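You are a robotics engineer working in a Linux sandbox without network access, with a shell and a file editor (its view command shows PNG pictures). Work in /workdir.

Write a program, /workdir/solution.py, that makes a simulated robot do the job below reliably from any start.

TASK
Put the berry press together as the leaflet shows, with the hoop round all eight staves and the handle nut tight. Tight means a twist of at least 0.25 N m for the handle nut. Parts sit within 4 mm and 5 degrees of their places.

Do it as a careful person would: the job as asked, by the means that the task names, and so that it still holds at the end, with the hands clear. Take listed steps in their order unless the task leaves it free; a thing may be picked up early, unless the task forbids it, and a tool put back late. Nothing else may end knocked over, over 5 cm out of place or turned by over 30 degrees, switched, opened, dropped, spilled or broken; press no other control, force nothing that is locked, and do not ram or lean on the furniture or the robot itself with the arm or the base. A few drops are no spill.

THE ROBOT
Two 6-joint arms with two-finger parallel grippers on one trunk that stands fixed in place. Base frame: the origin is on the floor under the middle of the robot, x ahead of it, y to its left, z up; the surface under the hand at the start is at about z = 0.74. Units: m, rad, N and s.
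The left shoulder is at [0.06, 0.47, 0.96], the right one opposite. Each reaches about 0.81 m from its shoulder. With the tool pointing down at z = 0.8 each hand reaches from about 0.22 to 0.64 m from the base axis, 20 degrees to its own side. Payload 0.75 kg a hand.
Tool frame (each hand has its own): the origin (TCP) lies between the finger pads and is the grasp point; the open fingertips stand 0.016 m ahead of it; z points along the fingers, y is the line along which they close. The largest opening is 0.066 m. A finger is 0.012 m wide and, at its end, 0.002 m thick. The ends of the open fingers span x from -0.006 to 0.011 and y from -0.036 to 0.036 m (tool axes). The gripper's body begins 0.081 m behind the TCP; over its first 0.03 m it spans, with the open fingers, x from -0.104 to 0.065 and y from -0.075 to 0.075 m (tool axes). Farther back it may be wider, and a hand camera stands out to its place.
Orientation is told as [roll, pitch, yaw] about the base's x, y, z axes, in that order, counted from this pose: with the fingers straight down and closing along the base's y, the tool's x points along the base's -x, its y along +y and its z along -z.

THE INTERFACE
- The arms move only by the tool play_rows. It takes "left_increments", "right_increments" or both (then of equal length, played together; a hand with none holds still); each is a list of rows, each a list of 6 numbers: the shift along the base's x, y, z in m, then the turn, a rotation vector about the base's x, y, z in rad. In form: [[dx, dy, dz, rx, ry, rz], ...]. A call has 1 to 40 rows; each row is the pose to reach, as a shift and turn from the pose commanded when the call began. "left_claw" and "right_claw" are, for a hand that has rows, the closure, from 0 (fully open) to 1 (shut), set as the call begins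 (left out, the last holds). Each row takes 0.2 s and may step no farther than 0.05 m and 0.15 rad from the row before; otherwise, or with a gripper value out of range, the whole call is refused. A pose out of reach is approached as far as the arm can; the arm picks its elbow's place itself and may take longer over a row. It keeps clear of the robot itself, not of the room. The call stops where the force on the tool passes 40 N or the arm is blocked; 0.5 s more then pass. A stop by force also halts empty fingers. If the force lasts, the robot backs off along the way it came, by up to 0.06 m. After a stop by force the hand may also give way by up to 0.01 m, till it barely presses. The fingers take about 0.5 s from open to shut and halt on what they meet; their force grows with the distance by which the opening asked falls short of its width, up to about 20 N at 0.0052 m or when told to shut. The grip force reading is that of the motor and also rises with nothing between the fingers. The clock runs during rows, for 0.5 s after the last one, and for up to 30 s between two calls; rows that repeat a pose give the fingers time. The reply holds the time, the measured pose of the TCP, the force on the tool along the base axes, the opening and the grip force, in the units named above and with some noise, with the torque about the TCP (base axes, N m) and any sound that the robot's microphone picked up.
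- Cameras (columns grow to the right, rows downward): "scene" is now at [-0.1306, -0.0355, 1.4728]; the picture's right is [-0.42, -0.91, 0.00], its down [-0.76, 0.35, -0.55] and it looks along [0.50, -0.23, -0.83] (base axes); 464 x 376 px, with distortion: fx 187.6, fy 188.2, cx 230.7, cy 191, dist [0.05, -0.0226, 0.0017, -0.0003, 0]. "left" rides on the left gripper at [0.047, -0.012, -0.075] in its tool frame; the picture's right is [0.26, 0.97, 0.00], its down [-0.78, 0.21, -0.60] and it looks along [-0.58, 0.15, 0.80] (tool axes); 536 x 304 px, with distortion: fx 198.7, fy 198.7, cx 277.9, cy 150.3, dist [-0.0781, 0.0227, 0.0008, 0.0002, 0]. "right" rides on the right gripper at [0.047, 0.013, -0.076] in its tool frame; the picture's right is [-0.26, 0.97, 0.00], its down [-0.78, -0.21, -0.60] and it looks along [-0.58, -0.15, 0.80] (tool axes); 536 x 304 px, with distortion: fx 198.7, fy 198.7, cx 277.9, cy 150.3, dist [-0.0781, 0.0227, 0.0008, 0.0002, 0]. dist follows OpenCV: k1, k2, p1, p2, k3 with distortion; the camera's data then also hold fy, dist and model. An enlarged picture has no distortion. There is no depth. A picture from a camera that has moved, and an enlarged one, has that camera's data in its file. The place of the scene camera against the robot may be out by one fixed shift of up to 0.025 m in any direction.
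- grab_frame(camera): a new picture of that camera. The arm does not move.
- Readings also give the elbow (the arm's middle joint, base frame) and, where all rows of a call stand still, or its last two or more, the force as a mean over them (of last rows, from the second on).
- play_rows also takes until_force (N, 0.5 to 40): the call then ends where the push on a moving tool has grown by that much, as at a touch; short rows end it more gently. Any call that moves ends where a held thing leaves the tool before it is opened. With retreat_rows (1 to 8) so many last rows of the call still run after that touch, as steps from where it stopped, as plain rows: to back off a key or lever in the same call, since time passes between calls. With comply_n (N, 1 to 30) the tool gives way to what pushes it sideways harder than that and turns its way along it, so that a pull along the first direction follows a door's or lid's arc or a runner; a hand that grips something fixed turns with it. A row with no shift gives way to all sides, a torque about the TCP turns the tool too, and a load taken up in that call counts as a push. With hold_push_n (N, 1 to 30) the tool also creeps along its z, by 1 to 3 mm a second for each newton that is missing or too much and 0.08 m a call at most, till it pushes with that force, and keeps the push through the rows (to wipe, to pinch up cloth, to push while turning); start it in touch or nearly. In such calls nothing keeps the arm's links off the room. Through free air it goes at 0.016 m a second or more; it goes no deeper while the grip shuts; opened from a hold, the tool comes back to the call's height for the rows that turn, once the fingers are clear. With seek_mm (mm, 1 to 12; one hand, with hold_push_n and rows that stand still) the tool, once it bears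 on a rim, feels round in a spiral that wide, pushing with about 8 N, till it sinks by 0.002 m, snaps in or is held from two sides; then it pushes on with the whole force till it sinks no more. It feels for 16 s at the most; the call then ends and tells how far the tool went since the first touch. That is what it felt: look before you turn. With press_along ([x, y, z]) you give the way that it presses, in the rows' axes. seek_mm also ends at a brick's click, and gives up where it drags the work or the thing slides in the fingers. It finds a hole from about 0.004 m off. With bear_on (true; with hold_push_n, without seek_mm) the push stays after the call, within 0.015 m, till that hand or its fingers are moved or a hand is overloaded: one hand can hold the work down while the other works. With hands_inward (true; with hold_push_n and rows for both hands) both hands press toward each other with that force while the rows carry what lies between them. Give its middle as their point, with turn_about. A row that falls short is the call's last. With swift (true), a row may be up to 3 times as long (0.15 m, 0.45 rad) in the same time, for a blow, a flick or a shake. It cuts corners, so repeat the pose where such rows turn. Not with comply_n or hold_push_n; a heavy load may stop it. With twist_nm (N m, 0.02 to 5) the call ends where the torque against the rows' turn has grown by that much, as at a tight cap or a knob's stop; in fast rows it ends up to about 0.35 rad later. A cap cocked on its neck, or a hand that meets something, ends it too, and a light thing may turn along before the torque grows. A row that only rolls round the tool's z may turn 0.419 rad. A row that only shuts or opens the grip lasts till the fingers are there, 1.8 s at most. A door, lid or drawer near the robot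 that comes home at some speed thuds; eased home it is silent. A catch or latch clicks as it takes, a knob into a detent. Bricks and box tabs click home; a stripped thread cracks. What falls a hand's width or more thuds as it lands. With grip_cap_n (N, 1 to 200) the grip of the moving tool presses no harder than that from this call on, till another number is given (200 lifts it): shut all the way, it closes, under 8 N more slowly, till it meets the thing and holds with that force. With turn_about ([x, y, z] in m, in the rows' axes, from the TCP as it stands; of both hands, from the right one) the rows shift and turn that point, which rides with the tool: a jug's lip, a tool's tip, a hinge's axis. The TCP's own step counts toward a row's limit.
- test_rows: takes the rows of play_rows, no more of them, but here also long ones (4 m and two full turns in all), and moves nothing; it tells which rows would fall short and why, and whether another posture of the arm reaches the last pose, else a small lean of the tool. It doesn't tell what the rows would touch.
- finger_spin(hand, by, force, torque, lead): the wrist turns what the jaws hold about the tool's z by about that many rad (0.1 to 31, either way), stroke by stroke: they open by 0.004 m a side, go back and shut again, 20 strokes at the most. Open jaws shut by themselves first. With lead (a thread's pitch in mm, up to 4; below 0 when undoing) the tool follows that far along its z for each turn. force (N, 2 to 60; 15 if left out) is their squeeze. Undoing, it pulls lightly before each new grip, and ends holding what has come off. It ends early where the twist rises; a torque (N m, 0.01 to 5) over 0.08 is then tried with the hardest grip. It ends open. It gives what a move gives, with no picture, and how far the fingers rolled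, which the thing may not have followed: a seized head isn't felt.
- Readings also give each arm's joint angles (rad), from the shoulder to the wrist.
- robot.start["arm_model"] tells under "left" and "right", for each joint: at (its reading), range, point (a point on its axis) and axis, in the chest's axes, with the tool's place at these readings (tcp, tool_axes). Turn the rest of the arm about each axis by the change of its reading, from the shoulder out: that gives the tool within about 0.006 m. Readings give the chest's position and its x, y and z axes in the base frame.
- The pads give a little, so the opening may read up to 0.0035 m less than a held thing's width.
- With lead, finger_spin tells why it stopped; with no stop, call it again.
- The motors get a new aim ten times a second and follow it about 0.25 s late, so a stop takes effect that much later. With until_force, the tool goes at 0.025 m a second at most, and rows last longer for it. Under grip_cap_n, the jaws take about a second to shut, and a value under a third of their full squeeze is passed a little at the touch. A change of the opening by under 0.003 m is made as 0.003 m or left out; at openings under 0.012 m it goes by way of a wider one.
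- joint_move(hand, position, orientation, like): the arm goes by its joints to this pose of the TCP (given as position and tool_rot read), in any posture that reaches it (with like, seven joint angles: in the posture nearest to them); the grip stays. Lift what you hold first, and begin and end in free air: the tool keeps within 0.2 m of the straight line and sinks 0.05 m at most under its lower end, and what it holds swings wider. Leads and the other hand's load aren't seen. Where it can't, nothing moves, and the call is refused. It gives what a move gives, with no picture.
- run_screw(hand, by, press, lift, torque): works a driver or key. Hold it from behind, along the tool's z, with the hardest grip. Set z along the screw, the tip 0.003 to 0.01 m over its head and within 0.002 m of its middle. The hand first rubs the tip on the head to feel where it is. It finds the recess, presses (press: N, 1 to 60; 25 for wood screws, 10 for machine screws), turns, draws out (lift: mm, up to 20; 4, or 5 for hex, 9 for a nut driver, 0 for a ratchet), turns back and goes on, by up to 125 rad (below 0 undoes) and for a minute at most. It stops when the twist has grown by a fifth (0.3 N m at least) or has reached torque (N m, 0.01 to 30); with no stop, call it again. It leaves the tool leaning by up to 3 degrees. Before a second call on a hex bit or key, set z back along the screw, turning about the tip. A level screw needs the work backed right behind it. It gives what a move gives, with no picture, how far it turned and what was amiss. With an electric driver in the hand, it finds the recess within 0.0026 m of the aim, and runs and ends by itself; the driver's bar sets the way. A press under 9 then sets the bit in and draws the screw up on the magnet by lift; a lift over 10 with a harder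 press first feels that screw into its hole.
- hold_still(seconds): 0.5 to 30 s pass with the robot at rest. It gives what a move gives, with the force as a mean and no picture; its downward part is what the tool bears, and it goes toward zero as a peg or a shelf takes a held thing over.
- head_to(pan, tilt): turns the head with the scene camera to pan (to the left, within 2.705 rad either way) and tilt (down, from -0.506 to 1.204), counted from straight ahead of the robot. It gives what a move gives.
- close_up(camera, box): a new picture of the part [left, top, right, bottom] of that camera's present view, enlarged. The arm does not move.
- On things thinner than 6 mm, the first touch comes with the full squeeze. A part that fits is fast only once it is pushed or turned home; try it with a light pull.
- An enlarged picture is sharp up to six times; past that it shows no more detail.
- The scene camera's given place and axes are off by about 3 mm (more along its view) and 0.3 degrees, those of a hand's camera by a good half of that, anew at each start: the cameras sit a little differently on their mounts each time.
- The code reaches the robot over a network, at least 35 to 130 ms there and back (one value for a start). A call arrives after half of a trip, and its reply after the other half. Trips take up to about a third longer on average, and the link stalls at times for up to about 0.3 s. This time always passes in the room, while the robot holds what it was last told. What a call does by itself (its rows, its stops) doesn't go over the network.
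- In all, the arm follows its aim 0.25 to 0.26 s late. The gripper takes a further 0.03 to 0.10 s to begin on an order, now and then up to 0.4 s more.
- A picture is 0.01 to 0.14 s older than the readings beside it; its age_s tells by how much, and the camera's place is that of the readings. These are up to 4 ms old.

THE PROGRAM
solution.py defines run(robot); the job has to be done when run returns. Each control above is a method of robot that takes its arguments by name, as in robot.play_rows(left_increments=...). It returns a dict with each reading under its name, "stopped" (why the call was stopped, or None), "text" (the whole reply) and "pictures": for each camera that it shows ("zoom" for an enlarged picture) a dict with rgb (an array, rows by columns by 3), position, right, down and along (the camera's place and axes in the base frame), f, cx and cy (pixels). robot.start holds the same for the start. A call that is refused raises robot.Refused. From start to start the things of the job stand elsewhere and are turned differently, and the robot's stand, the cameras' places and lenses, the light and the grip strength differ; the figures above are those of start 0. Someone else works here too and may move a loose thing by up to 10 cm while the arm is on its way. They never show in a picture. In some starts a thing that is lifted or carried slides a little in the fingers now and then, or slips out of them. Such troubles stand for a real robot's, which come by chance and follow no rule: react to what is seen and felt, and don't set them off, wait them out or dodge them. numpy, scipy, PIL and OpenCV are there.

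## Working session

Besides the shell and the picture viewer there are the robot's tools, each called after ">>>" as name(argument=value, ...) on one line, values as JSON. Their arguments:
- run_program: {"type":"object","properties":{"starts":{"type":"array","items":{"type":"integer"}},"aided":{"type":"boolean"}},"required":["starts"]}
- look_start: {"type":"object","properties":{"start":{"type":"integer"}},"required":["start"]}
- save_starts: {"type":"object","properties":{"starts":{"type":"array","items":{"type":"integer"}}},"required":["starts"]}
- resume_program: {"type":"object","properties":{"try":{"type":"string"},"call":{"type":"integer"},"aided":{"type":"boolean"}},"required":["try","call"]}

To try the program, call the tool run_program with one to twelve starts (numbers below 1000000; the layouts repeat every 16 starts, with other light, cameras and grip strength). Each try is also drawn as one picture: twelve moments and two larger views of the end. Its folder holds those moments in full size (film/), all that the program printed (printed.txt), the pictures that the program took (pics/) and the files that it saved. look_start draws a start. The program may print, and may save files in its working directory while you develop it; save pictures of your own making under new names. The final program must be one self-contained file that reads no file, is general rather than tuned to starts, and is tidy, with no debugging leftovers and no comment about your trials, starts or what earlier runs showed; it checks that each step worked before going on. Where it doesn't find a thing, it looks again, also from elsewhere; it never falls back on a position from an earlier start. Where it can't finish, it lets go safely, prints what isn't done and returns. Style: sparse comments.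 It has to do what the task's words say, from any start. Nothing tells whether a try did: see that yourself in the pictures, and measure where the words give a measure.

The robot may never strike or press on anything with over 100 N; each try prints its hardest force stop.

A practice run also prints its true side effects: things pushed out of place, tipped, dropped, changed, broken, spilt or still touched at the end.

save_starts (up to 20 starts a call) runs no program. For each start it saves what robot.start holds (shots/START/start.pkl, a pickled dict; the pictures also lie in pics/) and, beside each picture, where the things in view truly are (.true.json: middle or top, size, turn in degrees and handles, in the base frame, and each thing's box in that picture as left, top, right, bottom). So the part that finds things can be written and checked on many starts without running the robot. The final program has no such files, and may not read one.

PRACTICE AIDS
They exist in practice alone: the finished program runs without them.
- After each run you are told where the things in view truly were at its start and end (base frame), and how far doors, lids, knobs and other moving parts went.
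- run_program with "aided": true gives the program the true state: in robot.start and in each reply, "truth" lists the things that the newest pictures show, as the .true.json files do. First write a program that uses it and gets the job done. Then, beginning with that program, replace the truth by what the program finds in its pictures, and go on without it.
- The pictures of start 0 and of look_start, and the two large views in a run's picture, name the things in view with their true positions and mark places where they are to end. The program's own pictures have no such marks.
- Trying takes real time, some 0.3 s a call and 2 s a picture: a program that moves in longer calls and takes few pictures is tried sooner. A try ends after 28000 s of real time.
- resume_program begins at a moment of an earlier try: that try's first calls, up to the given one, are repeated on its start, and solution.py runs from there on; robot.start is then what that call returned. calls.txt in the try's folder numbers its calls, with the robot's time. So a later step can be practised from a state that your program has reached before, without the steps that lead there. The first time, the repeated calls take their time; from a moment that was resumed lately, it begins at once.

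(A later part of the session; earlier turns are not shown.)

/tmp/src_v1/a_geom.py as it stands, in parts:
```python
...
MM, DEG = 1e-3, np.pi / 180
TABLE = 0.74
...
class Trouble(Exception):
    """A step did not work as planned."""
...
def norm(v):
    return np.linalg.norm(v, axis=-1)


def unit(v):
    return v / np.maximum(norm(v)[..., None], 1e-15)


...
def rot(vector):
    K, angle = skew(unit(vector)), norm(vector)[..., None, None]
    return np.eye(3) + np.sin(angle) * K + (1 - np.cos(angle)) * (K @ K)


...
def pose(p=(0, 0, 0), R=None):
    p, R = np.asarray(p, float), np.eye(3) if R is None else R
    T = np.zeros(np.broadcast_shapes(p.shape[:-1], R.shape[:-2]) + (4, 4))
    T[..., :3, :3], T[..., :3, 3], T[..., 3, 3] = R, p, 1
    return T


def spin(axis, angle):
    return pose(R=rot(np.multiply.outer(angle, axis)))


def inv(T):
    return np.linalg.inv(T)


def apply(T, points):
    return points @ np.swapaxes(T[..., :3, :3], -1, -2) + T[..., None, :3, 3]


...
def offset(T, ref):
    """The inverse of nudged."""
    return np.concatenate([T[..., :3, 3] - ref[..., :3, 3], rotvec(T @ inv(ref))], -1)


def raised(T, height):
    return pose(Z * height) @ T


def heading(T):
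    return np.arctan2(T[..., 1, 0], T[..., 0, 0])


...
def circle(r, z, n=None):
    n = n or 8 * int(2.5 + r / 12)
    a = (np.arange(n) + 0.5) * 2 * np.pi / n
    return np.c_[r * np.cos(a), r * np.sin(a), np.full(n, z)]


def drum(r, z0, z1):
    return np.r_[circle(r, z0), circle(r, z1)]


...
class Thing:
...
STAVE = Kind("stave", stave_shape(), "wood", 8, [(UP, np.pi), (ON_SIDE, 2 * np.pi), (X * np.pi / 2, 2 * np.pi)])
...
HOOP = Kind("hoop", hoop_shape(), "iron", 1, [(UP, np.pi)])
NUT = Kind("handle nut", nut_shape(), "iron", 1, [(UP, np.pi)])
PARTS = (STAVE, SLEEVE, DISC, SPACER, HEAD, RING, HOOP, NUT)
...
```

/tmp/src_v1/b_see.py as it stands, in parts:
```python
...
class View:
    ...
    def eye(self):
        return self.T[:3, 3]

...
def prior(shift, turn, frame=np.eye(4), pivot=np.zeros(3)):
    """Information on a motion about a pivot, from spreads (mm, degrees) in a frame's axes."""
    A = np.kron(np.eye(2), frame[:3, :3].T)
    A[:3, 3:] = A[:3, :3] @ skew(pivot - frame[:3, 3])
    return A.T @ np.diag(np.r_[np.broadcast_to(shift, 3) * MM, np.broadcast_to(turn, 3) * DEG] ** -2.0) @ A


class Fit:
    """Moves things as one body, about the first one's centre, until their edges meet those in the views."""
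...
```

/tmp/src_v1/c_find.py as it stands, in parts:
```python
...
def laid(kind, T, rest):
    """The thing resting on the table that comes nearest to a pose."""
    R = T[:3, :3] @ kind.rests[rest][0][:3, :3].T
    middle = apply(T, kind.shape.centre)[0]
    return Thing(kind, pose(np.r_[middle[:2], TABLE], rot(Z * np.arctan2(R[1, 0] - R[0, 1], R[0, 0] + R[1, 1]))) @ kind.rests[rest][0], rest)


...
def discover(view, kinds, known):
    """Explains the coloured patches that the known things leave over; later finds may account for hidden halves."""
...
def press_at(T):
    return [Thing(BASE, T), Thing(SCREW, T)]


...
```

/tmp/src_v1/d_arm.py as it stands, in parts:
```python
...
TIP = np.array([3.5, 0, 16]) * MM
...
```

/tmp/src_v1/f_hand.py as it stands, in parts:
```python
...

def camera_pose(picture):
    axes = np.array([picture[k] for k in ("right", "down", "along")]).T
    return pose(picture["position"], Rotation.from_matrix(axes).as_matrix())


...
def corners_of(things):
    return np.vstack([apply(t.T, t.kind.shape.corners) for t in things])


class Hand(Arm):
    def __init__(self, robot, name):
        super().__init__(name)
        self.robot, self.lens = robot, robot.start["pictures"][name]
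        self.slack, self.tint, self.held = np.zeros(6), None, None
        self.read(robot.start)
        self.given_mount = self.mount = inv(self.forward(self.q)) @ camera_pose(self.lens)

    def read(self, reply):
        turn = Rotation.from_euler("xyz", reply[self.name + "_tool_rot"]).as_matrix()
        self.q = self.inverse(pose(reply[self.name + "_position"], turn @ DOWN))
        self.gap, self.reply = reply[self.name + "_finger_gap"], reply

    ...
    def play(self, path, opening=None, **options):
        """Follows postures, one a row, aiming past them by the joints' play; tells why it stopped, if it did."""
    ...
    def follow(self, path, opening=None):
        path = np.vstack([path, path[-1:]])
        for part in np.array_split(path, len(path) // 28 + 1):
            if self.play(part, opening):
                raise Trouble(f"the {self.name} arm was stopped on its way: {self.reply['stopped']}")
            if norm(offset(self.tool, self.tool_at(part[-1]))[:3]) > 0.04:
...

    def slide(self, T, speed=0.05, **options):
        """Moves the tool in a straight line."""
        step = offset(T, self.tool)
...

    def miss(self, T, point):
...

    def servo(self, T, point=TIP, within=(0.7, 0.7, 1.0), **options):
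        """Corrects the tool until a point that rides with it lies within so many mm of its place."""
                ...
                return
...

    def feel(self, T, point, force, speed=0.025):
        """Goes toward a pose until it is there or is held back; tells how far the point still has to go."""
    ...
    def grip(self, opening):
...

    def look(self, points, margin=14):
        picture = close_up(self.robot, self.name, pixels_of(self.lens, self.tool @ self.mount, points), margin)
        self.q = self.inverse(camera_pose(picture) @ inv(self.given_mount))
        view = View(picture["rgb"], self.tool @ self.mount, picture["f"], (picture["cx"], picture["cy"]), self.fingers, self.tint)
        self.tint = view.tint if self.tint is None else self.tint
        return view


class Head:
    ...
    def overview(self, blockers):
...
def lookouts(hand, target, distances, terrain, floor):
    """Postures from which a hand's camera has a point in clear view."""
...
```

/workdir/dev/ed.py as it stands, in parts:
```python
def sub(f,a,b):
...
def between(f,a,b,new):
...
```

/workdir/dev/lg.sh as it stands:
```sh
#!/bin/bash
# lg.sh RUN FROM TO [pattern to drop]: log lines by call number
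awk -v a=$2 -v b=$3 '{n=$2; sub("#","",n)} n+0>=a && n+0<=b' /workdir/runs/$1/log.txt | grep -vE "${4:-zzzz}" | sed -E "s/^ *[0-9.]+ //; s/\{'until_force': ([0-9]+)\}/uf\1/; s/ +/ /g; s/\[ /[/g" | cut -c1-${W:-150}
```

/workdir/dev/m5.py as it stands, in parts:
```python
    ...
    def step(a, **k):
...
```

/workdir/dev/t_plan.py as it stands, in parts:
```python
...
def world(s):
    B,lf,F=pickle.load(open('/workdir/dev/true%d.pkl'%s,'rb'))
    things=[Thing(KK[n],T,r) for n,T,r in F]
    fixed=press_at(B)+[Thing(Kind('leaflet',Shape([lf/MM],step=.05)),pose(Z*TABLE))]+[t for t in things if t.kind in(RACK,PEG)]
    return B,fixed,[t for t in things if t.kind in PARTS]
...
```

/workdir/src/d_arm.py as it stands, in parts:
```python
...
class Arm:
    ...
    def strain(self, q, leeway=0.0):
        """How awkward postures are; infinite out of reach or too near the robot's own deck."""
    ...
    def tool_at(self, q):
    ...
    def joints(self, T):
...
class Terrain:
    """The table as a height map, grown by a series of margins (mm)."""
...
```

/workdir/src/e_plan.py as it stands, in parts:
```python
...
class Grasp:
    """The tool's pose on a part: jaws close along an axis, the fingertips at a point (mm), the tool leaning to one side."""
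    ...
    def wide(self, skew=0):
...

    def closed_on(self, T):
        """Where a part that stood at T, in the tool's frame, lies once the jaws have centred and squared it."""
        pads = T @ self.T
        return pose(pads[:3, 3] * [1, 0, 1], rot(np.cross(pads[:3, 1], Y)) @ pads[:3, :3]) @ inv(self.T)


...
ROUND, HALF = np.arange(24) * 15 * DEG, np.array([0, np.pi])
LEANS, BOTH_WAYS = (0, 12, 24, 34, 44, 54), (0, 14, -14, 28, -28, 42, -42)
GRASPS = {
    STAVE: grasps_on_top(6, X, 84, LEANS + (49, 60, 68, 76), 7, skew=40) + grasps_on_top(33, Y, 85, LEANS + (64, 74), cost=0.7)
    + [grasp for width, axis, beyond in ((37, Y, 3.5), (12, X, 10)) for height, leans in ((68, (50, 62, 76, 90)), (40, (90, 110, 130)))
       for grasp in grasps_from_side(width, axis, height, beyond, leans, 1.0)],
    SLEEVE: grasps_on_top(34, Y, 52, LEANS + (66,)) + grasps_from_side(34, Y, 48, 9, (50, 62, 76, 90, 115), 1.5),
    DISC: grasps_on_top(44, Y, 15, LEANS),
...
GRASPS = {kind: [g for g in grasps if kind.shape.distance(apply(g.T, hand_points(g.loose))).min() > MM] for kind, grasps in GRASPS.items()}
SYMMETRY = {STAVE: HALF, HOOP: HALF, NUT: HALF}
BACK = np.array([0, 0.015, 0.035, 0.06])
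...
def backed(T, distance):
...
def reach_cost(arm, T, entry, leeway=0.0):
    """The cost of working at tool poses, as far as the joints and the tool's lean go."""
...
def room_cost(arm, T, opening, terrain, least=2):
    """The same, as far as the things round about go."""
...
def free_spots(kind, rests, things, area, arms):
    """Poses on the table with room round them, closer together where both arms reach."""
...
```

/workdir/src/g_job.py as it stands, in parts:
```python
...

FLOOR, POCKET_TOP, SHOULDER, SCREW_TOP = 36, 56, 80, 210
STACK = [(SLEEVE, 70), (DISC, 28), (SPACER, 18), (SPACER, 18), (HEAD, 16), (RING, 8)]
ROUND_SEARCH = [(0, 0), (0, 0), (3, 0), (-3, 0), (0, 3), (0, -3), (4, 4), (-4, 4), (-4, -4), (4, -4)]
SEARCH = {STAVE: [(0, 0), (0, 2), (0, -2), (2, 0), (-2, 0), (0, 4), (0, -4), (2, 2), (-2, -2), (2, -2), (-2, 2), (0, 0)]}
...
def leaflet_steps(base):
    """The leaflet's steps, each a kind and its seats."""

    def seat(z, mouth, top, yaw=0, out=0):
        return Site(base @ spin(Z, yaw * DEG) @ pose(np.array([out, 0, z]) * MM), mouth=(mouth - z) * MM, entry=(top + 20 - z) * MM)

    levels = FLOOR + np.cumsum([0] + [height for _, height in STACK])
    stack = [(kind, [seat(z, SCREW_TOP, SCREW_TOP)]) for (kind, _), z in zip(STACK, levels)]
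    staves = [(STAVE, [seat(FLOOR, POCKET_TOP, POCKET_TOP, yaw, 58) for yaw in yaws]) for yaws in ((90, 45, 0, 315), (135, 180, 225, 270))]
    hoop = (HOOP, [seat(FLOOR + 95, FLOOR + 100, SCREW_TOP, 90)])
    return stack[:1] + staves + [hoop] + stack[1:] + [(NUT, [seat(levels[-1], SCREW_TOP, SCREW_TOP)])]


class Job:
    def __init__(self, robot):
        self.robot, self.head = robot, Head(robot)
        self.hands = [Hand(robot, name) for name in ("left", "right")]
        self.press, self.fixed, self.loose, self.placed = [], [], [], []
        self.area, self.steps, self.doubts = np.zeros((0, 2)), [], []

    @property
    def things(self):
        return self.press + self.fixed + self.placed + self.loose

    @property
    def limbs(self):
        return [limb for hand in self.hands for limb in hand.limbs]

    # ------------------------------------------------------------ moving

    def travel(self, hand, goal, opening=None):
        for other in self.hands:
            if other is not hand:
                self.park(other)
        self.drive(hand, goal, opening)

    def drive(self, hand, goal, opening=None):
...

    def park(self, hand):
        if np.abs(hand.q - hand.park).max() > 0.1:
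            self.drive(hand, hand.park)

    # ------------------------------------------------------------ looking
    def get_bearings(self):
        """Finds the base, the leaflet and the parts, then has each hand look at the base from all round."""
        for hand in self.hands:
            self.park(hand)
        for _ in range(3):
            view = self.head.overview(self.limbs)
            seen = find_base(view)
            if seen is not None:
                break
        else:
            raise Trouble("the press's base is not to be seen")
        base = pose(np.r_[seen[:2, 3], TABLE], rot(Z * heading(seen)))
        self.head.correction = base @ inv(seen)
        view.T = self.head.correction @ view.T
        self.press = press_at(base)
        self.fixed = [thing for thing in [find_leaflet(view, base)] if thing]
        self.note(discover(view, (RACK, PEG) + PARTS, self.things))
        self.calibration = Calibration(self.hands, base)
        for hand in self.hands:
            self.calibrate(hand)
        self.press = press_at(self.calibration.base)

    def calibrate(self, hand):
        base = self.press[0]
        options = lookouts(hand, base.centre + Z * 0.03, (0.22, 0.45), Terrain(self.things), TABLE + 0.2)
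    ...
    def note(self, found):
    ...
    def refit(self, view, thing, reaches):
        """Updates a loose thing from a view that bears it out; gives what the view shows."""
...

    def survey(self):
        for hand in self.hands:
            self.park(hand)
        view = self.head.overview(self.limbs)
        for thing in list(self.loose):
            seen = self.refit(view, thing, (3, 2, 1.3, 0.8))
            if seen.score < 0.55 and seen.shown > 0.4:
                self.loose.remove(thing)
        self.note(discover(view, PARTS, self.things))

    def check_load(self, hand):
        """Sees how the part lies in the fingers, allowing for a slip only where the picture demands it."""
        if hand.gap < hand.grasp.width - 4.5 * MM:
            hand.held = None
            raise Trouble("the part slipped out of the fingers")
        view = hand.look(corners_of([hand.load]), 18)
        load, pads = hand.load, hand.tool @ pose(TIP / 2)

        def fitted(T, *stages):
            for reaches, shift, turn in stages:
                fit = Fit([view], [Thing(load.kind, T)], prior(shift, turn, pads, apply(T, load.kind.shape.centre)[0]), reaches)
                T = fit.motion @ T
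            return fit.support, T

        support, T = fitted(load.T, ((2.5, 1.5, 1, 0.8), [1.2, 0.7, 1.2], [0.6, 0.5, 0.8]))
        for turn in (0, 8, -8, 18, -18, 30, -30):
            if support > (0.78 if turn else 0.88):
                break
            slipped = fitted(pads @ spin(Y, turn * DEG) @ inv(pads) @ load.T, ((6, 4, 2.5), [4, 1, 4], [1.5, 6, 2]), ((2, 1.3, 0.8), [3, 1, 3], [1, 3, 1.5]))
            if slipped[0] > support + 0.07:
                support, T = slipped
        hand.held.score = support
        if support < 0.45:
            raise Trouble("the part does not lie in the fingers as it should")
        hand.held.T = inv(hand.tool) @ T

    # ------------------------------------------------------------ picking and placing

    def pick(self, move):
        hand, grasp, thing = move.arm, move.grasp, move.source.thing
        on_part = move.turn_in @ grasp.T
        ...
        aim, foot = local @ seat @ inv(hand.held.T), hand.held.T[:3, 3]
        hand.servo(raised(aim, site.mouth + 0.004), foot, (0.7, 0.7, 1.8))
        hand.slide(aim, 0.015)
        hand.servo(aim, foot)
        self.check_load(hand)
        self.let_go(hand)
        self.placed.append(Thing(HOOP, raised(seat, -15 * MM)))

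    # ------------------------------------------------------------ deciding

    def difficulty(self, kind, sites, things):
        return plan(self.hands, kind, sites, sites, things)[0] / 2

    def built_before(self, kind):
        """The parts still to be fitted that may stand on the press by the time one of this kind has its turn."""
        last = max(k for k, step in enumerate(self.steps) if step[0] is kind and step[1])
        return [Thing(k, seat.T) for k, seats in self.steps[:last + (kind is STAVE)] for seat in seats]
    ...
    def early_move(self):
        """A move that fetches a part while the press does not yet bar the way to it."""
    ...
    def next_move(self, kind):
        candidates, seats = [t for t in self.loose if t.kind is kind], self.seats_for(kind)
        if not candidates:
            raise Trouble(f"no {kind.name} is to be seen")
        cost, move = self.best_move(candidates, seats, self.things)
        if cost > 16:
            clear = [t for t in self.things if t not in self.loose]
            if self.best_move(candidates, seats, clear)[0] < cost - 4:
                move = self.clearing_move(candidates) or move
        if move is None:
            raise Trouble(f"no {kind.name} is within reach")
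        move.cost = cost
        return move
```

View /workdir/start0/pics/000_scene.png

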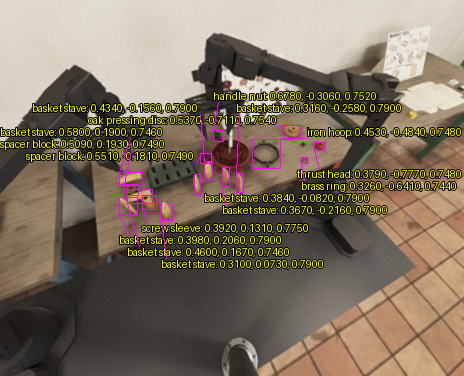

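```bash
cd /workdir && for r in 017 018 019 020; do echo == $r; W=190 dev/lg.sh ${r}_start5 0 9999 "play|refit|load|press" | head -70 | awk 'NR<=32'; done; cat runs/020_start5/printed.txt | head -30; ls runs/019_start5 runs/018_start5
```

```text
== 017
#596 PICK handle nut right at [267.6 -168.5 752. ] rest 0 w 35 tilt 0>0 to [424.1 -252.7 934. ] real 1
#604 feel left -0.0 [0.2 -0. -0. ]
#620 feel left 12.6 [1.3 -1.1 12.6]
#621 down [1.3 -1.1 12.6] (74.0, 2, 0.945)
#624 released (75.0, 0, 0.946) 74.8473679513369
#624 tool z [0.5 0.3 -0.8] x [0.7 0.4 0.6]
#636 crank 90 lag 5.9 e [-4.9 4.5 -2. ] Ft -10.0 [-11.2 -3.1 -1.3] (64.0, 0, 0.946)
#638 crank 180 lag 39.4 e [-20.3 46.3 2.3] Ft 3.6 [-11.2 -0.7 0. ] (54.0, 0, 0.946)
#638 Traceback (most recent call last):
 File "solution.py", line 1504, in run
 try: body(Tap(robot))
 ~~~~^^^^^^^^^^^^
 File "solution.py", line 1536, in run
 ~~~~~~^^^^^^^^^^^^^^^^^^^^^^^^^^^^^^^
 File "solution.py", line 1417, in <lambda>
 f = getattr(cls, name); setattr(cls, name, lambda *a, **k: g(f, *a, **k))
 ~^^^^^^^^^^^^
 File "solution.py", line 1429, in _
 r = f(s, path, opening, **k); e = offset(s.tool @ pose(TIP), s.tool_at(path[-1]) @ pose(TIP))
 raise Trouble(f"the {self.name} arm cannot reach there")
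<run_path>.Trouble: the right arm cannot reach there

#638 END real 67
== 018
#596 PICK handle nut right at [267.6 -168.5 752. ] rest 0 w 35 tilt 0>0 to [424.1 -252.7 934. ] real 1
#604 feel left -0.2 [-1.4 -0.8 -0.2]
#618 feel left 11.4 [1.4 -0.7 11.4]
#619 down [1.4 -0.7 11.4] (75.0, 0, 0.946)
#622 released (75.0, 0, 0.946) 74.97240238707224
#622 tool z [0.5 0.3 -0.8] x [-0.7 -0.4 -0.6]
#627 crank 90 lag 3.8 e [-3.1 3.3 -3. ] Ft -9.8 [-10.9 -2.9 -0.8] (61.0, 0, 0.946)
#629 crank 180 lag 4.0 e [1.4 3.7 2.6] Ft -9.0 [7.5 7.3 0.9] (-27.0, 0, 0.945)
#631 crank 270 lag 4.2 e [3.9 -1.7 5.6] Ft -8.4 [10.2 5.5 1.3] (-118.0, 0, 0.945)
#633 crank 360 lag 7.0 e [-0.8 -7.1 -6.7] Ft -7.2 [-5.2 -6.1 -1.4] (154.0, 0, 0.944)
#635 crank 450 lag 5.5 e [-4.8 3.2 -3.3] Ft -8.8 [-10.1 -3.7 -1.1] (62.0, 0, 0.944)
#637 crank 540 lag 5.6 e [1.9 5.2 4. ] Ft -9.4 [8.6 7.4 1.5] (-24.0, 0, 0.943)
#639 crank 630 lag 3.8 e [4.1 0.5 5.2] Ft -10.5 [12.7 6.7 2.7] (-119.0, 0, 0.943)
#641 crank 720 lag 10.4 e [-2.4 -10.1 -4.9] Ft -7.8 [-5.4 -6.6 -1.3] (161.0, 0, 0.942)
#643 crank 810 lag 4.9 e [-3.8 5. -3.3] Ft -9.2 [-10.3 -2.7 -1.3] (62.0, 0, 0.942)
#645 crank 900 lag 4.1 e [1.4 3.8 3.7] Ft -8.4 [7.8 6.6 0.8] (-29.0, 0, 0.941)
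#647 crank 990 lag 4.6 e [4.9 0.3 5.9] Ft -9.9 [11.9 6.2 2.1] (-119.0, 0, 0.941)
#649 crank 1080 lag 10.3 e [-1.6 -10.3 -5.2] Ft -8.0 [-6.2 -6.6 -0.5] (160.0, 0, 0.94)
#651 crank 1170 lag 5.9 e [-4.4 6.6 -4.3] Ft -9.4 [-10.5 -2.8 -0.5] (62.0, 0, 0.94)
#653 crank 1260 lag 5.2 e [2.5 4.8 3.9] Ft -10.6 [8. 8.8 1.4] (-29.0, 0, 0.939)
#655 crank 1350 lag 1.8 e [2. 0.4 7.4] Ft -9.9 [12.3 7.7 2. ] (-123.0, 0, 0.939)
#657 crank 1358 lag 5.8 e [5.8 -1.2 7.6] Ft -1.3 [2.2 1.9 8.9] (-124.0, 0, 0.939)
#659 crank 1365 lag 5.4 e [5.8 -0.8 7.4] Ft -7.0 [11.3 5.5 12.7] (-132.0, 0, 0.939)
#661 crank 1373 lag 1.6 e [3.4 1.8 7.3] Ft -9.6 [17.3 6.8 17.3] (-145.0, 0, 0.939)
#663 crank 1380 lag 3.8 e [5.5 0.1 7.4] Ft -8.5 [17.6 5.6 23.3] (-148.0, 0, 0.938)
#665 crank 1388 lag 4.7 e [6.8 -0.7 6.9] Ft -6.9 [17. 4.4 32.7] (-154.0, 0, 0.938)
#667 crank 1395 lag 3.2 e [4.5 -1.1 1.6] Ft 1.4 [-1. 1. -2.5] (-179.0, 0, 0.938)
#669 crank 1403 lag -0.1 e [0.6 0.4 1.9] Ft 0.2 [4.2 1.9 -3.2] (-179.0, 0, 0.938)
#671 crank 1410 lag 3.8 e [2. -3.4 2.2] Ft -3.4 [2.6 -2.8 3.8] (-179.0, 0, 0.938)
#673 crank 1418 lag 0.3 e [0.1 -0.3 0.3] Ft -5.5 [-4.4 -6.1 -0.2] (166.0, 0, 0.938)
#675 crank 1425 lag -1.2 e [-0.1 1.2 -0.3] Ft -7.0 [-5.3 -7. -1.1] (155.0, 0, 0.938)
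#677 crank 1433 lag 1.6 e [-0.4 -1.5 -0.2] Ft -7.4 [-5.9 -6.7 -2.8] (152.0, 0, 0.938)
== 019
#2 T 2 q83.0 M0.18 g33.9 130.0
#3 T 4 q85.0 M0.14 g33.9 0
#4 T 6 q86.6 M0.17 g33.9 0
#6 T 8 q89.4 M0.15 g33.9 124.0
#7 T 10 q91.0 M0.13 g33.9 0
#8 T 12 q92.9 M0.19 g33.9 0
#10 T 14 q94.9 M0.19 g33.9 118.0
#11 T 16 q96.8 M0.24 g33.9 0
#12 T 18 q98.9 M0.17 g33.9 0
#14 T 20 q100.8 M0.17 g33.9 112.0
#15 T 22 q102.9 M0.20 g33.9 0
#16 T 24 q105.1 M0.18 g33.9 0
#18 T 26 q107.0 M0.20 g33.9 106.0
#19 T 28 q108.7 M0.21 g33.9 0
#20 T 30 q110.9 M0.17 g33.9 0
#22 T 32 q112.9 M0.17 g33.9 100.0
#23 T 34 q114.7 M0.16 g33.9 0
#24 T 36 q116.8 M0.19 g33.9 0
#26 T 38 q118.7 M0.18 g33.9 94.0
#27 T 40 q120.6 M0.18 g33.9 0
#28 T 42 q122.9 M0.20 g33.9 0
#30 T 44 q124.9 M0.18 g33.9 88.0
#31 T 46 q126.9 M0.21 g33.9 0
#32 T 48 q128.7 M0.17 g33.9 0
#34 T 50 q130.8 M0.16 g33.9 82.0
#35 T 52 q132.6 M0.16 g33.9 0
#36 T 54 q134.6 M0.22 g33.9 0
#38 T 56 q136.5 M0.17 g33.9 76.0
#39 T 58 q138.4 M0.18 g33.9 0
#40 T 60 q140.7 M0.17 g33.9 0
#42 T 62 q142.5 M0.21 g33.9 70.0
#43 T 64 q144.5 M0.19 g33.9 0
== 020
#868 T q11.8 M-0.05 g32.0 48.0
#870 T q14.8 M-0.17 g30.4 43.0
#872 T q18.7 M0.66 g30.0 41.0
#874 T q24.3 M0.69 g30.0 36.0
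#876 T q30.2 M0.76 g30.0 31.0
#878 T q36.0 M0.92 g30.4 26.0
#880 T q41.4 M1.00 g30.4 21.0
#882 T q47.2 M1.16 g30.8 16.0
#884 T q52.7 M1.25 g31.6 12.0
#886 T q58.3 M1.32 g32.0 8.0
#888 T q63.8 M1.45 g33.1 4.0
#890 T q69.3 M1.53 g33.9 0.0
#892 T q75.1 M1.62 g35.1 -4.0
#894 T q80.5 M1.84 g35.9 -8.0
#896 T q86.0 M1.98 g36.7 -12.0
#898 T q91.5 M2.13 g37.1 -16.0
#900 T q96.9 M2.27 g38.2 -21.0
#902 T q101.9 M2.42 g39.0 -25.0
#904 T q107.3 M2.67 g39.8 -29.0
#906 T q113.5 M2.60 g41.3 -33.0
#908 T q121.6 M1.18 g42.1 -37.0
#910 T q127.0 M1.46 g44.5 -37.0
#912 T q130.1 M2.78 g45.6 -37.0
#914 T q135.3 M3.01 g45.6 -42.0
#914 END real 185
runs/018_start5:
calls.txt
ck0853.pkl
film
film.png
log.txt
pics
printed.txt
solution.py
v0599_refit.jpg
v0603_refit.jpg
v0609_load.jpg
v0611_load.jpg
v0613_press.jpg
v0614_load.jpg
v0836_scene.jpg
views.pkl

runs/019_start5:
calls.txt
film
film.png
log.txt
pics
printed.txt
solution.py
views.pkl
```

```bash
cd /workdir && cp -r src /tmp/src_v2 && cat > /tmp/e1.py <<'EOF'
import sys; sys.path.insert(0,'/workdir/dev')
from ed import *
f='/workdir/src/g_job.py'
sub(f,'''FLOOR, POCKET_TOP, SHOULDER, SCREW_TOP = 36, 56, 80, 210
''','''FLOOR, POCKET_TOP, NUT_HOME, SCREW_TOP = 36, 56, 194, 210
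PITCH, KNOBS = 2 * MM, np.array([39, 0, 14.3]) * MM
TIGHT = 0.72  # N m as read at the wrist, whose friction accounts for up to half of it
''')
sub(f,'''    levels = FLOOR + np.cumsum([0] + [height for _, height in STACK])
''','''    levels = FLOOR + np.cumsum([0] + [height for _, height in STACK[:-1]])
''')
sub(f,'''[(NUT, [seat(levels[-1], SCREW_TOP, SCREW_TOP)])]''','''[(NUT, [seat(SCREW_TOP - 4, SCREW_TOP, SCREW_TOP)])]''')
sub(f,'''        self.area, self.steps, self.doubts = np.zeros((0, 2)), [], []
''','''        self.area, self.steps, self.doubts = np.zeros((0, 2)), [], []
        self.early_moves, self.tight = 6, False
''')
sub(f,'''    def park(self, hand):
        if np.abs(hand.q - hand.park).max() > 0.1:
            self.drive(hand, hand.park)
''','''    def park(self, *hands):
        for hand in hands:
            if np.abs(hand.q - hand.park).max() > 0.1:
                self.drive(hand, hand.park)
''')
sub(f,'''        for other in self.hands:
            if other is not hand:
                self.park(other)
        self.drive''','''        self.park(*(other for other in self.hands if other is not hand))
        self.drive''')
sub(f,'''        for hand in self.hands:
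            self.park(hand)
        for _ in range(3):''','''        self.park(*self.hands)
        for _ in range(3):''')
sub(f,'''        self.press = press_at(self.calibration.base)
''','''        self.press = press_at(self.calibration.base)
        self.steps = leaflet_steps(self.calibration.base)
        self.search(PARTS)
''')
between(f,'''    def survey(self):''','''    # ------------------------------------------------------------ deciding''','''    def survey(self):
        self.park(*self.hands)
        view = self.head.overview(self.limbs)
        for thing in list(self.loose):
            seen = self.refit(view, thing, (3, 2, 1.3, 0.8))
            if seen.score < 0.55 and seen.shown > 0.4:
                self.loose.remove(thing)
        self.note(discover(view, PARTS, self.things))

    def missing(self, kinds):
        return [kind for kind in kinds if sum(t.kind is kind for t in self.loose + self.placed) < kind.count]

    def search(self, kinds):
        """Looks over the table with the hands' cameras until all parts of these kinds are known."""
        for y, x in itertools.product((0.3, 0.05, -0.2, -0.5, -0.8), (0.33, 0.58)):
            if not self.missing(kinds):
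                return
            hand, target = self.hands[y < 0], np.array([x, y, TABLE])
            options = lookouts(hand, target, (0.3, 0.45), Terrain(self.things), TABLE + 0.22)
            if len(options):
                steep = (hand.tool_at(options) @ hand.mount)[:, 2, 3] - 0.03 * norm(options - hand.q)
                self.travel(hand, options[steep.argmax()], 0.066)
                self.note(discover(hand.look(target + drum(0.2, 0, 0.08)), self.missing(PARTS), self.things))

    def sight_press(self, view, others=()):
        """The correction that takes the press to where a view has it."""
        belief = prior(1.2, 0.3, view.T, self.press[0].centre)
        fit = Fit([view], self.press + self.placed, belief, (3, 2, 1.3, 0.8), others=self.loose + list(others))
        return fit.motion if fit.support > 0.5 and fit.seen > 40 else np.eye(4)

    def local_fix(self, hand):
        return self.sight_press(hand.look(corners_of(self.press)), [hand.load] if hand.held else [])

    def scene_of_press(self, others=()):
        view = self.head.look(corners_of(self.press + list(others)), self.limbs)
        view.T = inv(self.sight_press(view, others)) @ view.T
        return view

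    def see_load(self, hand, *views):
        """Sees how the part lies in the fingers, allowing for a slip only where the pictures demand it."""
        views = [hand.look(corners_of([hand.load]), 18), *views]
        load, pads = hand.load, hand.tool @ pose(TIP / 2)

        def fitted(T, *stages):
            for reaches, shift, turn in stages:
                belief = prior(shift, turn, pads, apply(T, load.kind.shape.centre)[0])
                fit = Fit(views, [Thing(load.kind, T)], belief, reaches, others=self.press + self.placed)
                T = fit.motion @ T
            return fit.support, T

        support, T = fitted(load.T, ((2.5, 1.5, 1, 0.8), [1.2, 0.7, 1.2], [0.6, 0.5, 0.8]))
        for turn in (0, 8, -8, 18, -18, 30, -30):
            if support > (0.78 if turn else 0.88):
                break
            start = pads @ spin(Y, turn * DEG) @ inv(pads) @ load.T
            slipped = fitted(start, ((6, 4, 2.5), [4, 1, 4], [1.5, 6, 2]), ((2, 1.3, 0.8), [3, 1, 3], [1, 3, 1.5]))
            if slipped[0] > support + 0.07:
                support, T = slipped
        if support > 0.45:
            hand.held.T = inv(hand.tool) @ T
        return support

    def check_load(self, hand, *views):
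        name = hand.held.kind.name
        if hand.gap < EMPTY:
            raise Trouble(f"the {name} slipped out of the fingers")
        if not hand.grasp.fits(hand.gap) or self.see_load(hand, *views) <= 0.45:
            raise Trouble(f"the {name} does not lie in the fingers as it should")

    # ------------------------------------------------------------ picking and placing

    def pick(self, move):
        hand, grasp, thing, skew = move.arm, move.grasp, move.source.thing, move.source.skew
        turn, opening = spin(Z, skew * DEG) @ move.turn, grasp.wide(skew)
        on_part = turn @ grasp.T
        self.travel(hand, hand.joints(backed(thing.T @ on_part, BACK[-1])), opening)
        hand.servo(backed(thing.T @ on_part, BACK[-1]), within=(3, 3, 3))
        view = hand.look(np.vstack([corners_of([thing]), thing.centre + circle(0.07, 0, 8)]))
        if self.refit(view, thing, (7, 5, 3, 2, 1.3, 0.8)).score < 0.55:
            self.loose.remove(thing)
            raise Trouble(f"the {thing.kind.name} is not where it was")
        for other in self.loose:
            if other is not thing and norm(other.centre - thing.centre) < 0.15:
                self.refit(view, other, (4, 2.5, 1.5, 1))
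        terrain = Terrain([t for t in self.things if t is not thing])
        if not np.isfinite(room_cost(hand, thing.T @ on_part, opening, terrain)):
            raise Trouble(f"there is no room for the fingers at the {thing.kind.name}")
        near = backed(raised(thing.T, thing.rise) @ on_part, 0.025)
        hand.slide(near)
        hand.servo(near, within=(1.5, 1.5, 3))
        if self.refit(hand.look(corners_of([thing])), thing, (3, 2, 1.3, 0.8)).score < 0.3:
            raise Trouble(f"the {thing.kind.name} has been moved")
        T = raised(thing.T, thing.rise)
        hand.take(T @ on_part, grasp)
        self.loose.remove(thing)
        hand.held = Thing(thing.kind, grasp.closed_on(inv(hand.tool) @ T @ turn))
        hand.slide(raised(hand.tool, move.source.entry))
        self.check_load(hand)

    def best_turn(self, hand, sites):
        """Of the poses that the load may have at these sites, the easiest one to give it as it lies in the fingers."""
        places = np.array([site.T for site in sites])[:, None] @ spin(Z, SYMMETRY.get(hand.held.kind, ROUND))
        tools, terrain = places @ inv(hand.held.T), Terrain(self.things)
        costs = reach_cost(hand, tools, sites[0].entry, 0.12) + [[site.cost] for site in sites]
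        best, least = None, np.inf
        for k in zip(*np.unravel_index(np.argsort(costs, axis=None), costs.shape)):
            if costs[k] >= least:
                break
            if (cost := costs[k] + room_cost(hand, tools[k], hand.grasp.loose, terrain, 0.5)) < least:
                best, least = k, cost
        if best is None:
            raise Trouble(f"the {hand.held.kind.name} cannot be set down as it is held")
        return sites[best[0]], places[best]

    def carry(self, hand, site):
        """Brings the load over a site; gives the pose it is to have there."""
        for _ in range(4):
            place, held = self.best_turn(hand, [site])[1], hand.held.T
            self.travel(hand, hand.joints(raised(place @ inv(held), site.entry)))
            self.check_load(hand)
            if norm(offset(hand.held.T, held)[3:]) < 4 * DEG:
                return place
        raise Trouble(f"the {hand.held.kind.name} keeps turning in the fingers")

    def put_down(self, hand, site):
        aim = self.carry(hand, site) @ inv(hand.held.T)
        hand.slide(raised(aim, 0.009))
        hand.servo(raised(aim, 0.007), hand.foot, (2, 2, 2))
        if hand.lower(aim, 0.008, 5) > 6 * MM:
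            raise Trouble("something is in the way on the table")
        thing = hand.let_go()
        self.loose.append(laid(thing.kind, thing.T, site.rest))

    def insert(self, hand, site):
        """Tries the load at the mouth of its seat, a little to one side each time it is held up, then lowers it home."""
        seat, kind = self.carry(hand, site), hand.held.kind
        for attempt, aside in enumerate(SEARCH.get(kind, ROUND_SEARCH)):
            hand.slide(raised(seat @ inv(hand.held.T), site.mouth + 0.008))
            if attempt % 4 == 0:
                local = self.local_fix(hand)
            self.check_load(hand)
            aim = local @ seat @ pose(np.r_[aside, 0] * MM) @ inv(hand.held.T)
            hand.servo(raised(aim, site.mouth + 0.0035), hand.foot, (0.7, 0.7, 1.8))
            if kind is NUT or hand.feel(raised(aim, site.mouth - 0.013), hand.foot, 6, 0.012) < 4.5 * MM:
                if hand.lower(local @ seat @ inv(hand.held.T), 0.005, 8) < (2.5 if kind is NUT else 3.5) * MM:
                    self.see_load(hand)
                    if (hand.load.T - local @ seat)[2, 3] < 5 * MM:
                        hand.let_go()
                        return Thing(kind, seat)
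        hand.slide(raised(seat @ inv(hand.held.T), site.entry))
        raise Trouble(f"the {kind.name} does not go in")

    def put_on_hoop(self, hand, site):
        """Sets the hoop over the tips of the staves, from where it slides down onto their shoulders."""
        seat = self.carry(hand, site)
        hand.slide(raised(seat @ inv(hand.held.T), site.mouth + 0.012))
        local, view = self.local_fix(hand), self.scene_of_press([hand.load])
        view.T = local @ view.T
        self.check_load(hand, view)
        aim = local @ seat @ inv(hand.held.T)
        hand.servo(raised(aim, site.mouth + 0.004), hand.foot, (0.7, 0.7, 1.8))
        hand.slide(aim, 0.015)
        hand.servo(aim, hand.foot)
        hand.let_go()
        return Thing(HOOP, raised(seat, -15 * MM))

    # ------------------------------------------------------------ the nut

    def find_nut(self):
        """The nut's pose on the screw, and how far it still has to go down."""
        self.park(*self.hands)
        self.placed = [t for t in self.placed if t.kind is not NUT]
        home = raised(self.press[0].T, NUT_HOME * MM)
        view, tries = self.scene_of_press([Thing(NUT, raised(home, 6 * MM))]), []
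        for height, yaw in itertools.product((1, 6, 11), ROUND[:12]):
            T = raised(home, height * MM) @ spin(Z, yaw)
            fit = Fit([view], [Thing(NUT, T)], prior([0.4, 0.4, 5], [0.3, 0.3, 10]), (4, 2.5, 1.5, 1, 0.7), others=self.press + self.placed)
            tries.append((fit.support, fit.motion @ T))
        support, T = max(tries, key=lambda t: t[0])
        self.nut_support = support
        if support < 0.45:
            raise Trouble("the handle nut is not to be seen on the screw")
        gap = (T - home)[2, 3]
        self.placed.append(Thing(NUT, pose(home[:3, 3] + Z * gap, rot(Z * heading(T)))))
        return self.placed[-1].T, gap

    def crank(self, nut, angle):
        """Runs the nut down by pushing one of its knobs round with the shut fingertips."""
        turned = np.r_[np.arange(0, angle + 75 * DEG, 12 * DEG), angle + 75 * DEG, angle + 55 * DEG]
        tips = (nut @ spin(Z, np.pi / 2 - turned) @ np.r_[KNOBS, 1])[:, :3] - np.outer(turned / (2 * np.pi) * PITCH, Z)
        terrain, options = Terrain(self.fixed), []
        for hand, lean, flip in itertools.product(self.hands, LEANS, (1, -1)):
            inward = unit((hand.shoulder - nut[:3, 3]) * [1, 1, 0])
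            tools = pose(tips) @ backed(Grasp(0, np.cross(Z, inward), 0 * X, inward, lean, flip).T, -0.01)
            lap = tools[:30:3]
            options.append(((reach_cost(hand, lap, 0.04) + room_cost(hand, lap, 0, terrain)).max() + lean / 30, hand, tools))
        cost, hand, tools = min(options, key=lambda option: option[0])
        if not np.isfinite(cost):
            raise Trouble("the handle is out of reach")
        self.travel(hand, hand.joints(raised(tools[0], 0.045)), 0)
        hand.servo(raised(tools[0], 0.025), within=(2, 2, 3))
        if hand.feel(tools[0], TIP, 8) > 4 * MM:
            raise Trouble("the fingers met something at the handle")
        hand.follow(hand.joints(tools[1:]))
        hand.slide(raised(hand.tool, 0.04))

    def twist(self, nut):
        """Turns the nut by its hub as far as one grip allows; tells whether it came tight."""
        turned = np.arange(57) * 6 * DEG
        helix = pose(np.outer(-turned / (2 * np.pi) * PITCH, Z)) @ spin(Z, -turned)
        terrain, options = Terrain(self.fixed), []
        for hand, grasp, half in itertools.product(self.hands, GRASPS[NUT], HALF):
            tools = nut @ spin(Z, half) @ helix @ grasp.T
            costs = reach_cost(hand, tools, 0.0)
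            smooth = np.r_[True, np.abs(np.diff(hand.joints(tools), axis=0)).max(1) < 0.3]
            n = np.cumprod(smooth & (costs < 9)).sum()
            if n > 7 and np.isfinite(room_cost(hand, tools[:n:4], grasp.wide(), terrain)).all():
                options.append((costs[:n].mean() + grasp.cost - 2 * np.log(n), hand, grasp, tools[:n]))
        if not options:
            self.crank(nut, 45 * DEG)
            return False
        _, hand, grasp, tools = min(options, key=lambda option: option[0])
        self.travel(hand, hand.joints(backed(tools[0], BACK[-1])), grasp.wide())
        hand.slide(backed(tools[0], 0.025))
        tools = self.local_fix(hand) @ tools
        hand.servo(backed(tools[0], 0.025), within=(1.5, 1.5, 3))
        hand.take(tools[0], grasp)
        path, torque = hand.joints(tools @ inv(tools[0]) @ hand.tool)[1:], 0.0
        while len(path) and torque < TIGHT:
            stopped = hand.play(path[:20], twist_nm=float(np.clip(TIGHT - torque, 0.15, 0.5)))
            torque = hand.reply[hand.name + "_torque"][2]
            path = path[norm(path - hand.q).argmin() + 1 if stopped else 20:]
        hand.let_go()
        return torque >= TIGHT

    def tighten(self):
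        nut, gap = self.find_nut()
        if gap > 2 * MM:
            self.crank(nut, (gap - MM) / PITCH * 2 * np.pi)
        else:
            self.tight = self.twist(nut)

    # ------------------------------------------------------------ deciding''')
sub(f,'''        move.cost = cost
        return move
''','''        move.cost = cost
        return move

    # ------------------------------------------------------------ going on

    def advance(self):
        """Makes the next move of the leaflet's first step that is not yet done."""
        kind, seats = next((step for step in self.steps if step[1]), (None, None))
        if kind is None:
            return self.tighten()
        if not any(t.kind is kind for t in self.loose):
            self.search([kind])
        move = self.early_move() if kind is STAVE and self.early_moves else None
        self.early_moves = self.early_moves - 1 if move else self.early_moves * (kind is not STAVE)
        move = move or self.next_move(kind)
        self.doubts.append((move.arm, move.grasp))
        self.pick(move)
        if move.target.rest is not None:
            self.put_down(move.arm, move.target)
        else:
            self.placed.append((self.put_on_hoop if kind is HOOP else self.insert)(move.arm, move.target))
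            seats.remove(move.target if move.target in seats else seats[0])
        self.doubts.pop()

    def put_back(self, hand):
        """Sets the load down on a free spot by feel."""
        kind = hand.held.kind
        spots = free_spots(kind, range(len(kind.rests)), self.things, self.area, [hand])
        if not spots:
            raise Trouble("there is no room on the table")
        aim = self.best_turn(hand, spots)[1] @ inv(hand.held.T)
        self.travel(hand, hand.joints(raised(aim, 0.04)))
        hand.lower(aim, 0.008, 5)
        hand.let_go()

    def free_hands(self):
        reply = self.robot.hold_still(seconds=0.5)
        for hand in self.hands:
            hand.read(reply)
            if hand.held and hand.gap > EMPTY:
                self.put_back(hand)
            elif np.abs(hand.q - hand.park).max() > 0.1:
                hand.held = None
                hand.withdraw()
        self.park(*self.hands)

    def undone(self):
        if not self.steps:
            return ["nothing has been fitted"]
        return [f"{len(seats)} x {kind.name} not fitted" for kind, seats in self.steps if seats] + ["the handle nut is not tight"] * (not self.tight)


def run(robot):
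    job, setbacks, tidy = Job(robot), [], True
    for _ in range(120):
        try:
            if not tidy:
                job.free_hands()
                if job.steps:
                    job.survey()
                tidy = True
            if job.tight or len(setbacks) > 20:
                break
            job.advance() if job.steps else job.get_bearings()
        except (Trouble, robot.Refused) as setback:
            setbacks.append(setback)
            tidy = False
            if len(setbacks) > 24:
                break
    try:
        job.free_hands()
    except (Trouble, robot.Refused) as setback:
        print(f"The hands could not be taken clear: {setback}.")
    if job.undone():
        print(f"Not done: {'; '.join(job.undone())}." + (f" Last setback: {setbacks[-1]}." if setbacks else ""))
    else:
        print("The press is together and its handle nut is tight.")
''')
f='/workdir/src/e_plan.py'
sub(f,'''    def closed_on(self, T):''','''    def fits(self, gap):
        return -4.5 * MM < gap - self.width < 3 * MM

    def closed_on(self, T):''')
f='/workdir/src/f_hand.py'
sub(f,'''def camera_pose(picture):''','''EMPTY = 2 * MM


def camera_pose(picture):''')
sub(f,'''cameras

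EMPTY''','''cameras

EMPTY''')
sub(f,'''        self.slack, self.tint, self.held = np.zeros(6), None, None
''','''        self.slack, self.tint, self.held, self.grasp = np.zeros(6), None, None, None
''')
sub(f,'''    @property
    def fingers(self):''','''    @property
    def foot(self):
        return self.held.T[:3, 3]

    @property
    def fingers(self):''')
sub(f,'''    def look(self, points, margin=14):''','''    def take(self, T, grasp):
        """Feels its way to a pose and shuts the fingers there."""
        if self.feel(T, TIP, 8) > 4 * MM:
            raise Trouble("the fingers met something on their way")
        self.servo(T, within=(1, 1, 1.2))
        self.grip(0)
        if not grasp.fits(self.gap):
            raise Trouble("the fingers missed their grip")
        self.grasp = grasp

    def lower(self, aim, beyond, force):
        """Lowers the load until it bears on something; tells how far above its aim it is."""
        self.feel(raised(aim, -beyond), self.foot, force)
        return self.miss(aim, self.foot)[2]

    def let_go(self):
        thing, self.held = self.held and self.load, None
        self.grip(self.grasp.loose)
        self.slide(backed(self.tool, BACK[-1]))
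        return thing

    def withdraw(self):
        """Loosens the fingers and backs them away from whatever they are near."""
        self.grip(min(0.066, self.gap + 6 * MM))
        for away in (backed(self.tool, 0.04), raised(self.tool, 0.04)):
            if np.isfinite(self.strain(self.joints(away), 0.15)):
                return self.slide(away)

    def look(self, points, margin=14):''')
EOF
python3 /tmp/e1.py; cat dev/ed.py; grep -n "deciding" src/g_job.py
```

```text
def sub(f,a,b):
    f='/workdir/'+f;s=open(f).read();assert s.count(a)==1,(f,a,s.count(a));open(f,'w').write(s.replace(a,b))
def between(f,a,b,new):
    "replaces from the start of a up to (not including) b; b=None means the end"
    f='/workdir/'+f;s=open(f).read();assert s.count(a)==1,(f,a,s.count(a));i=s.index(a);j=len(s) if b is None else s.index(b,i+1);open(f,'w').write(s[:i]+new+s[j:])
263:    # ------------------------------------------------------------ decidingTraceback (most recent call last):
  File "/tmp/e1.py", line 4, in <module>
    sub(f,'''FLOOR, POCKET_TOP, SHOULDER, SCREW_TOP = 36, 56, 80, 210
    ~~~^^^^^^^^^^^^^^^^^^^^^^^^^^^^^^^^^^^^^^^^^^^^^^^^^^^^^^^^^^^^^^
    ''','''FLOOR, POCKET_TOP, NUT_HOME, SCREW_TOP = 36, 56, 194, 210
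    ^^^^^^^^^^^^^^^^^^^^^^^^^^^^^^^^^^^^^^^^^^^^^^^^^^^^^^^^^^^^^^^^
    PITCH, KNOBS = 2 * MM, np.array([39, 0, 14.3]) * MM
    ^^^^^^^^^^^^^^^^^^^^^^^^^^^^^^^^^^^^^^^^^^^^^^^^^^^
    TIGHT = 0.72  # N m as read at the wrist, whose friction accounts for up to half of it
    ^^^^^^^^^^^^^^^^^^^^^^^^^^^^^^^^^^^^^^^^^^^^^^^^^^^^^^^^^^^^^^^^^^^^^^^^^^^^^^^^^^^^^^
    ''')
    ^^^^
  File "/workdir/dev/ed.py", line 2, in sub
    f='/workdir/'+f;s=open(f).read();assert s.count(a)==1,(f,a,s.count(a));open(f,'w').write(s.replace(a,b))
                      ~~~~^^^
FileNotFoundError: [Errno 2] No such file or directory: '/workdir//workdir/src/g_job.py'
```

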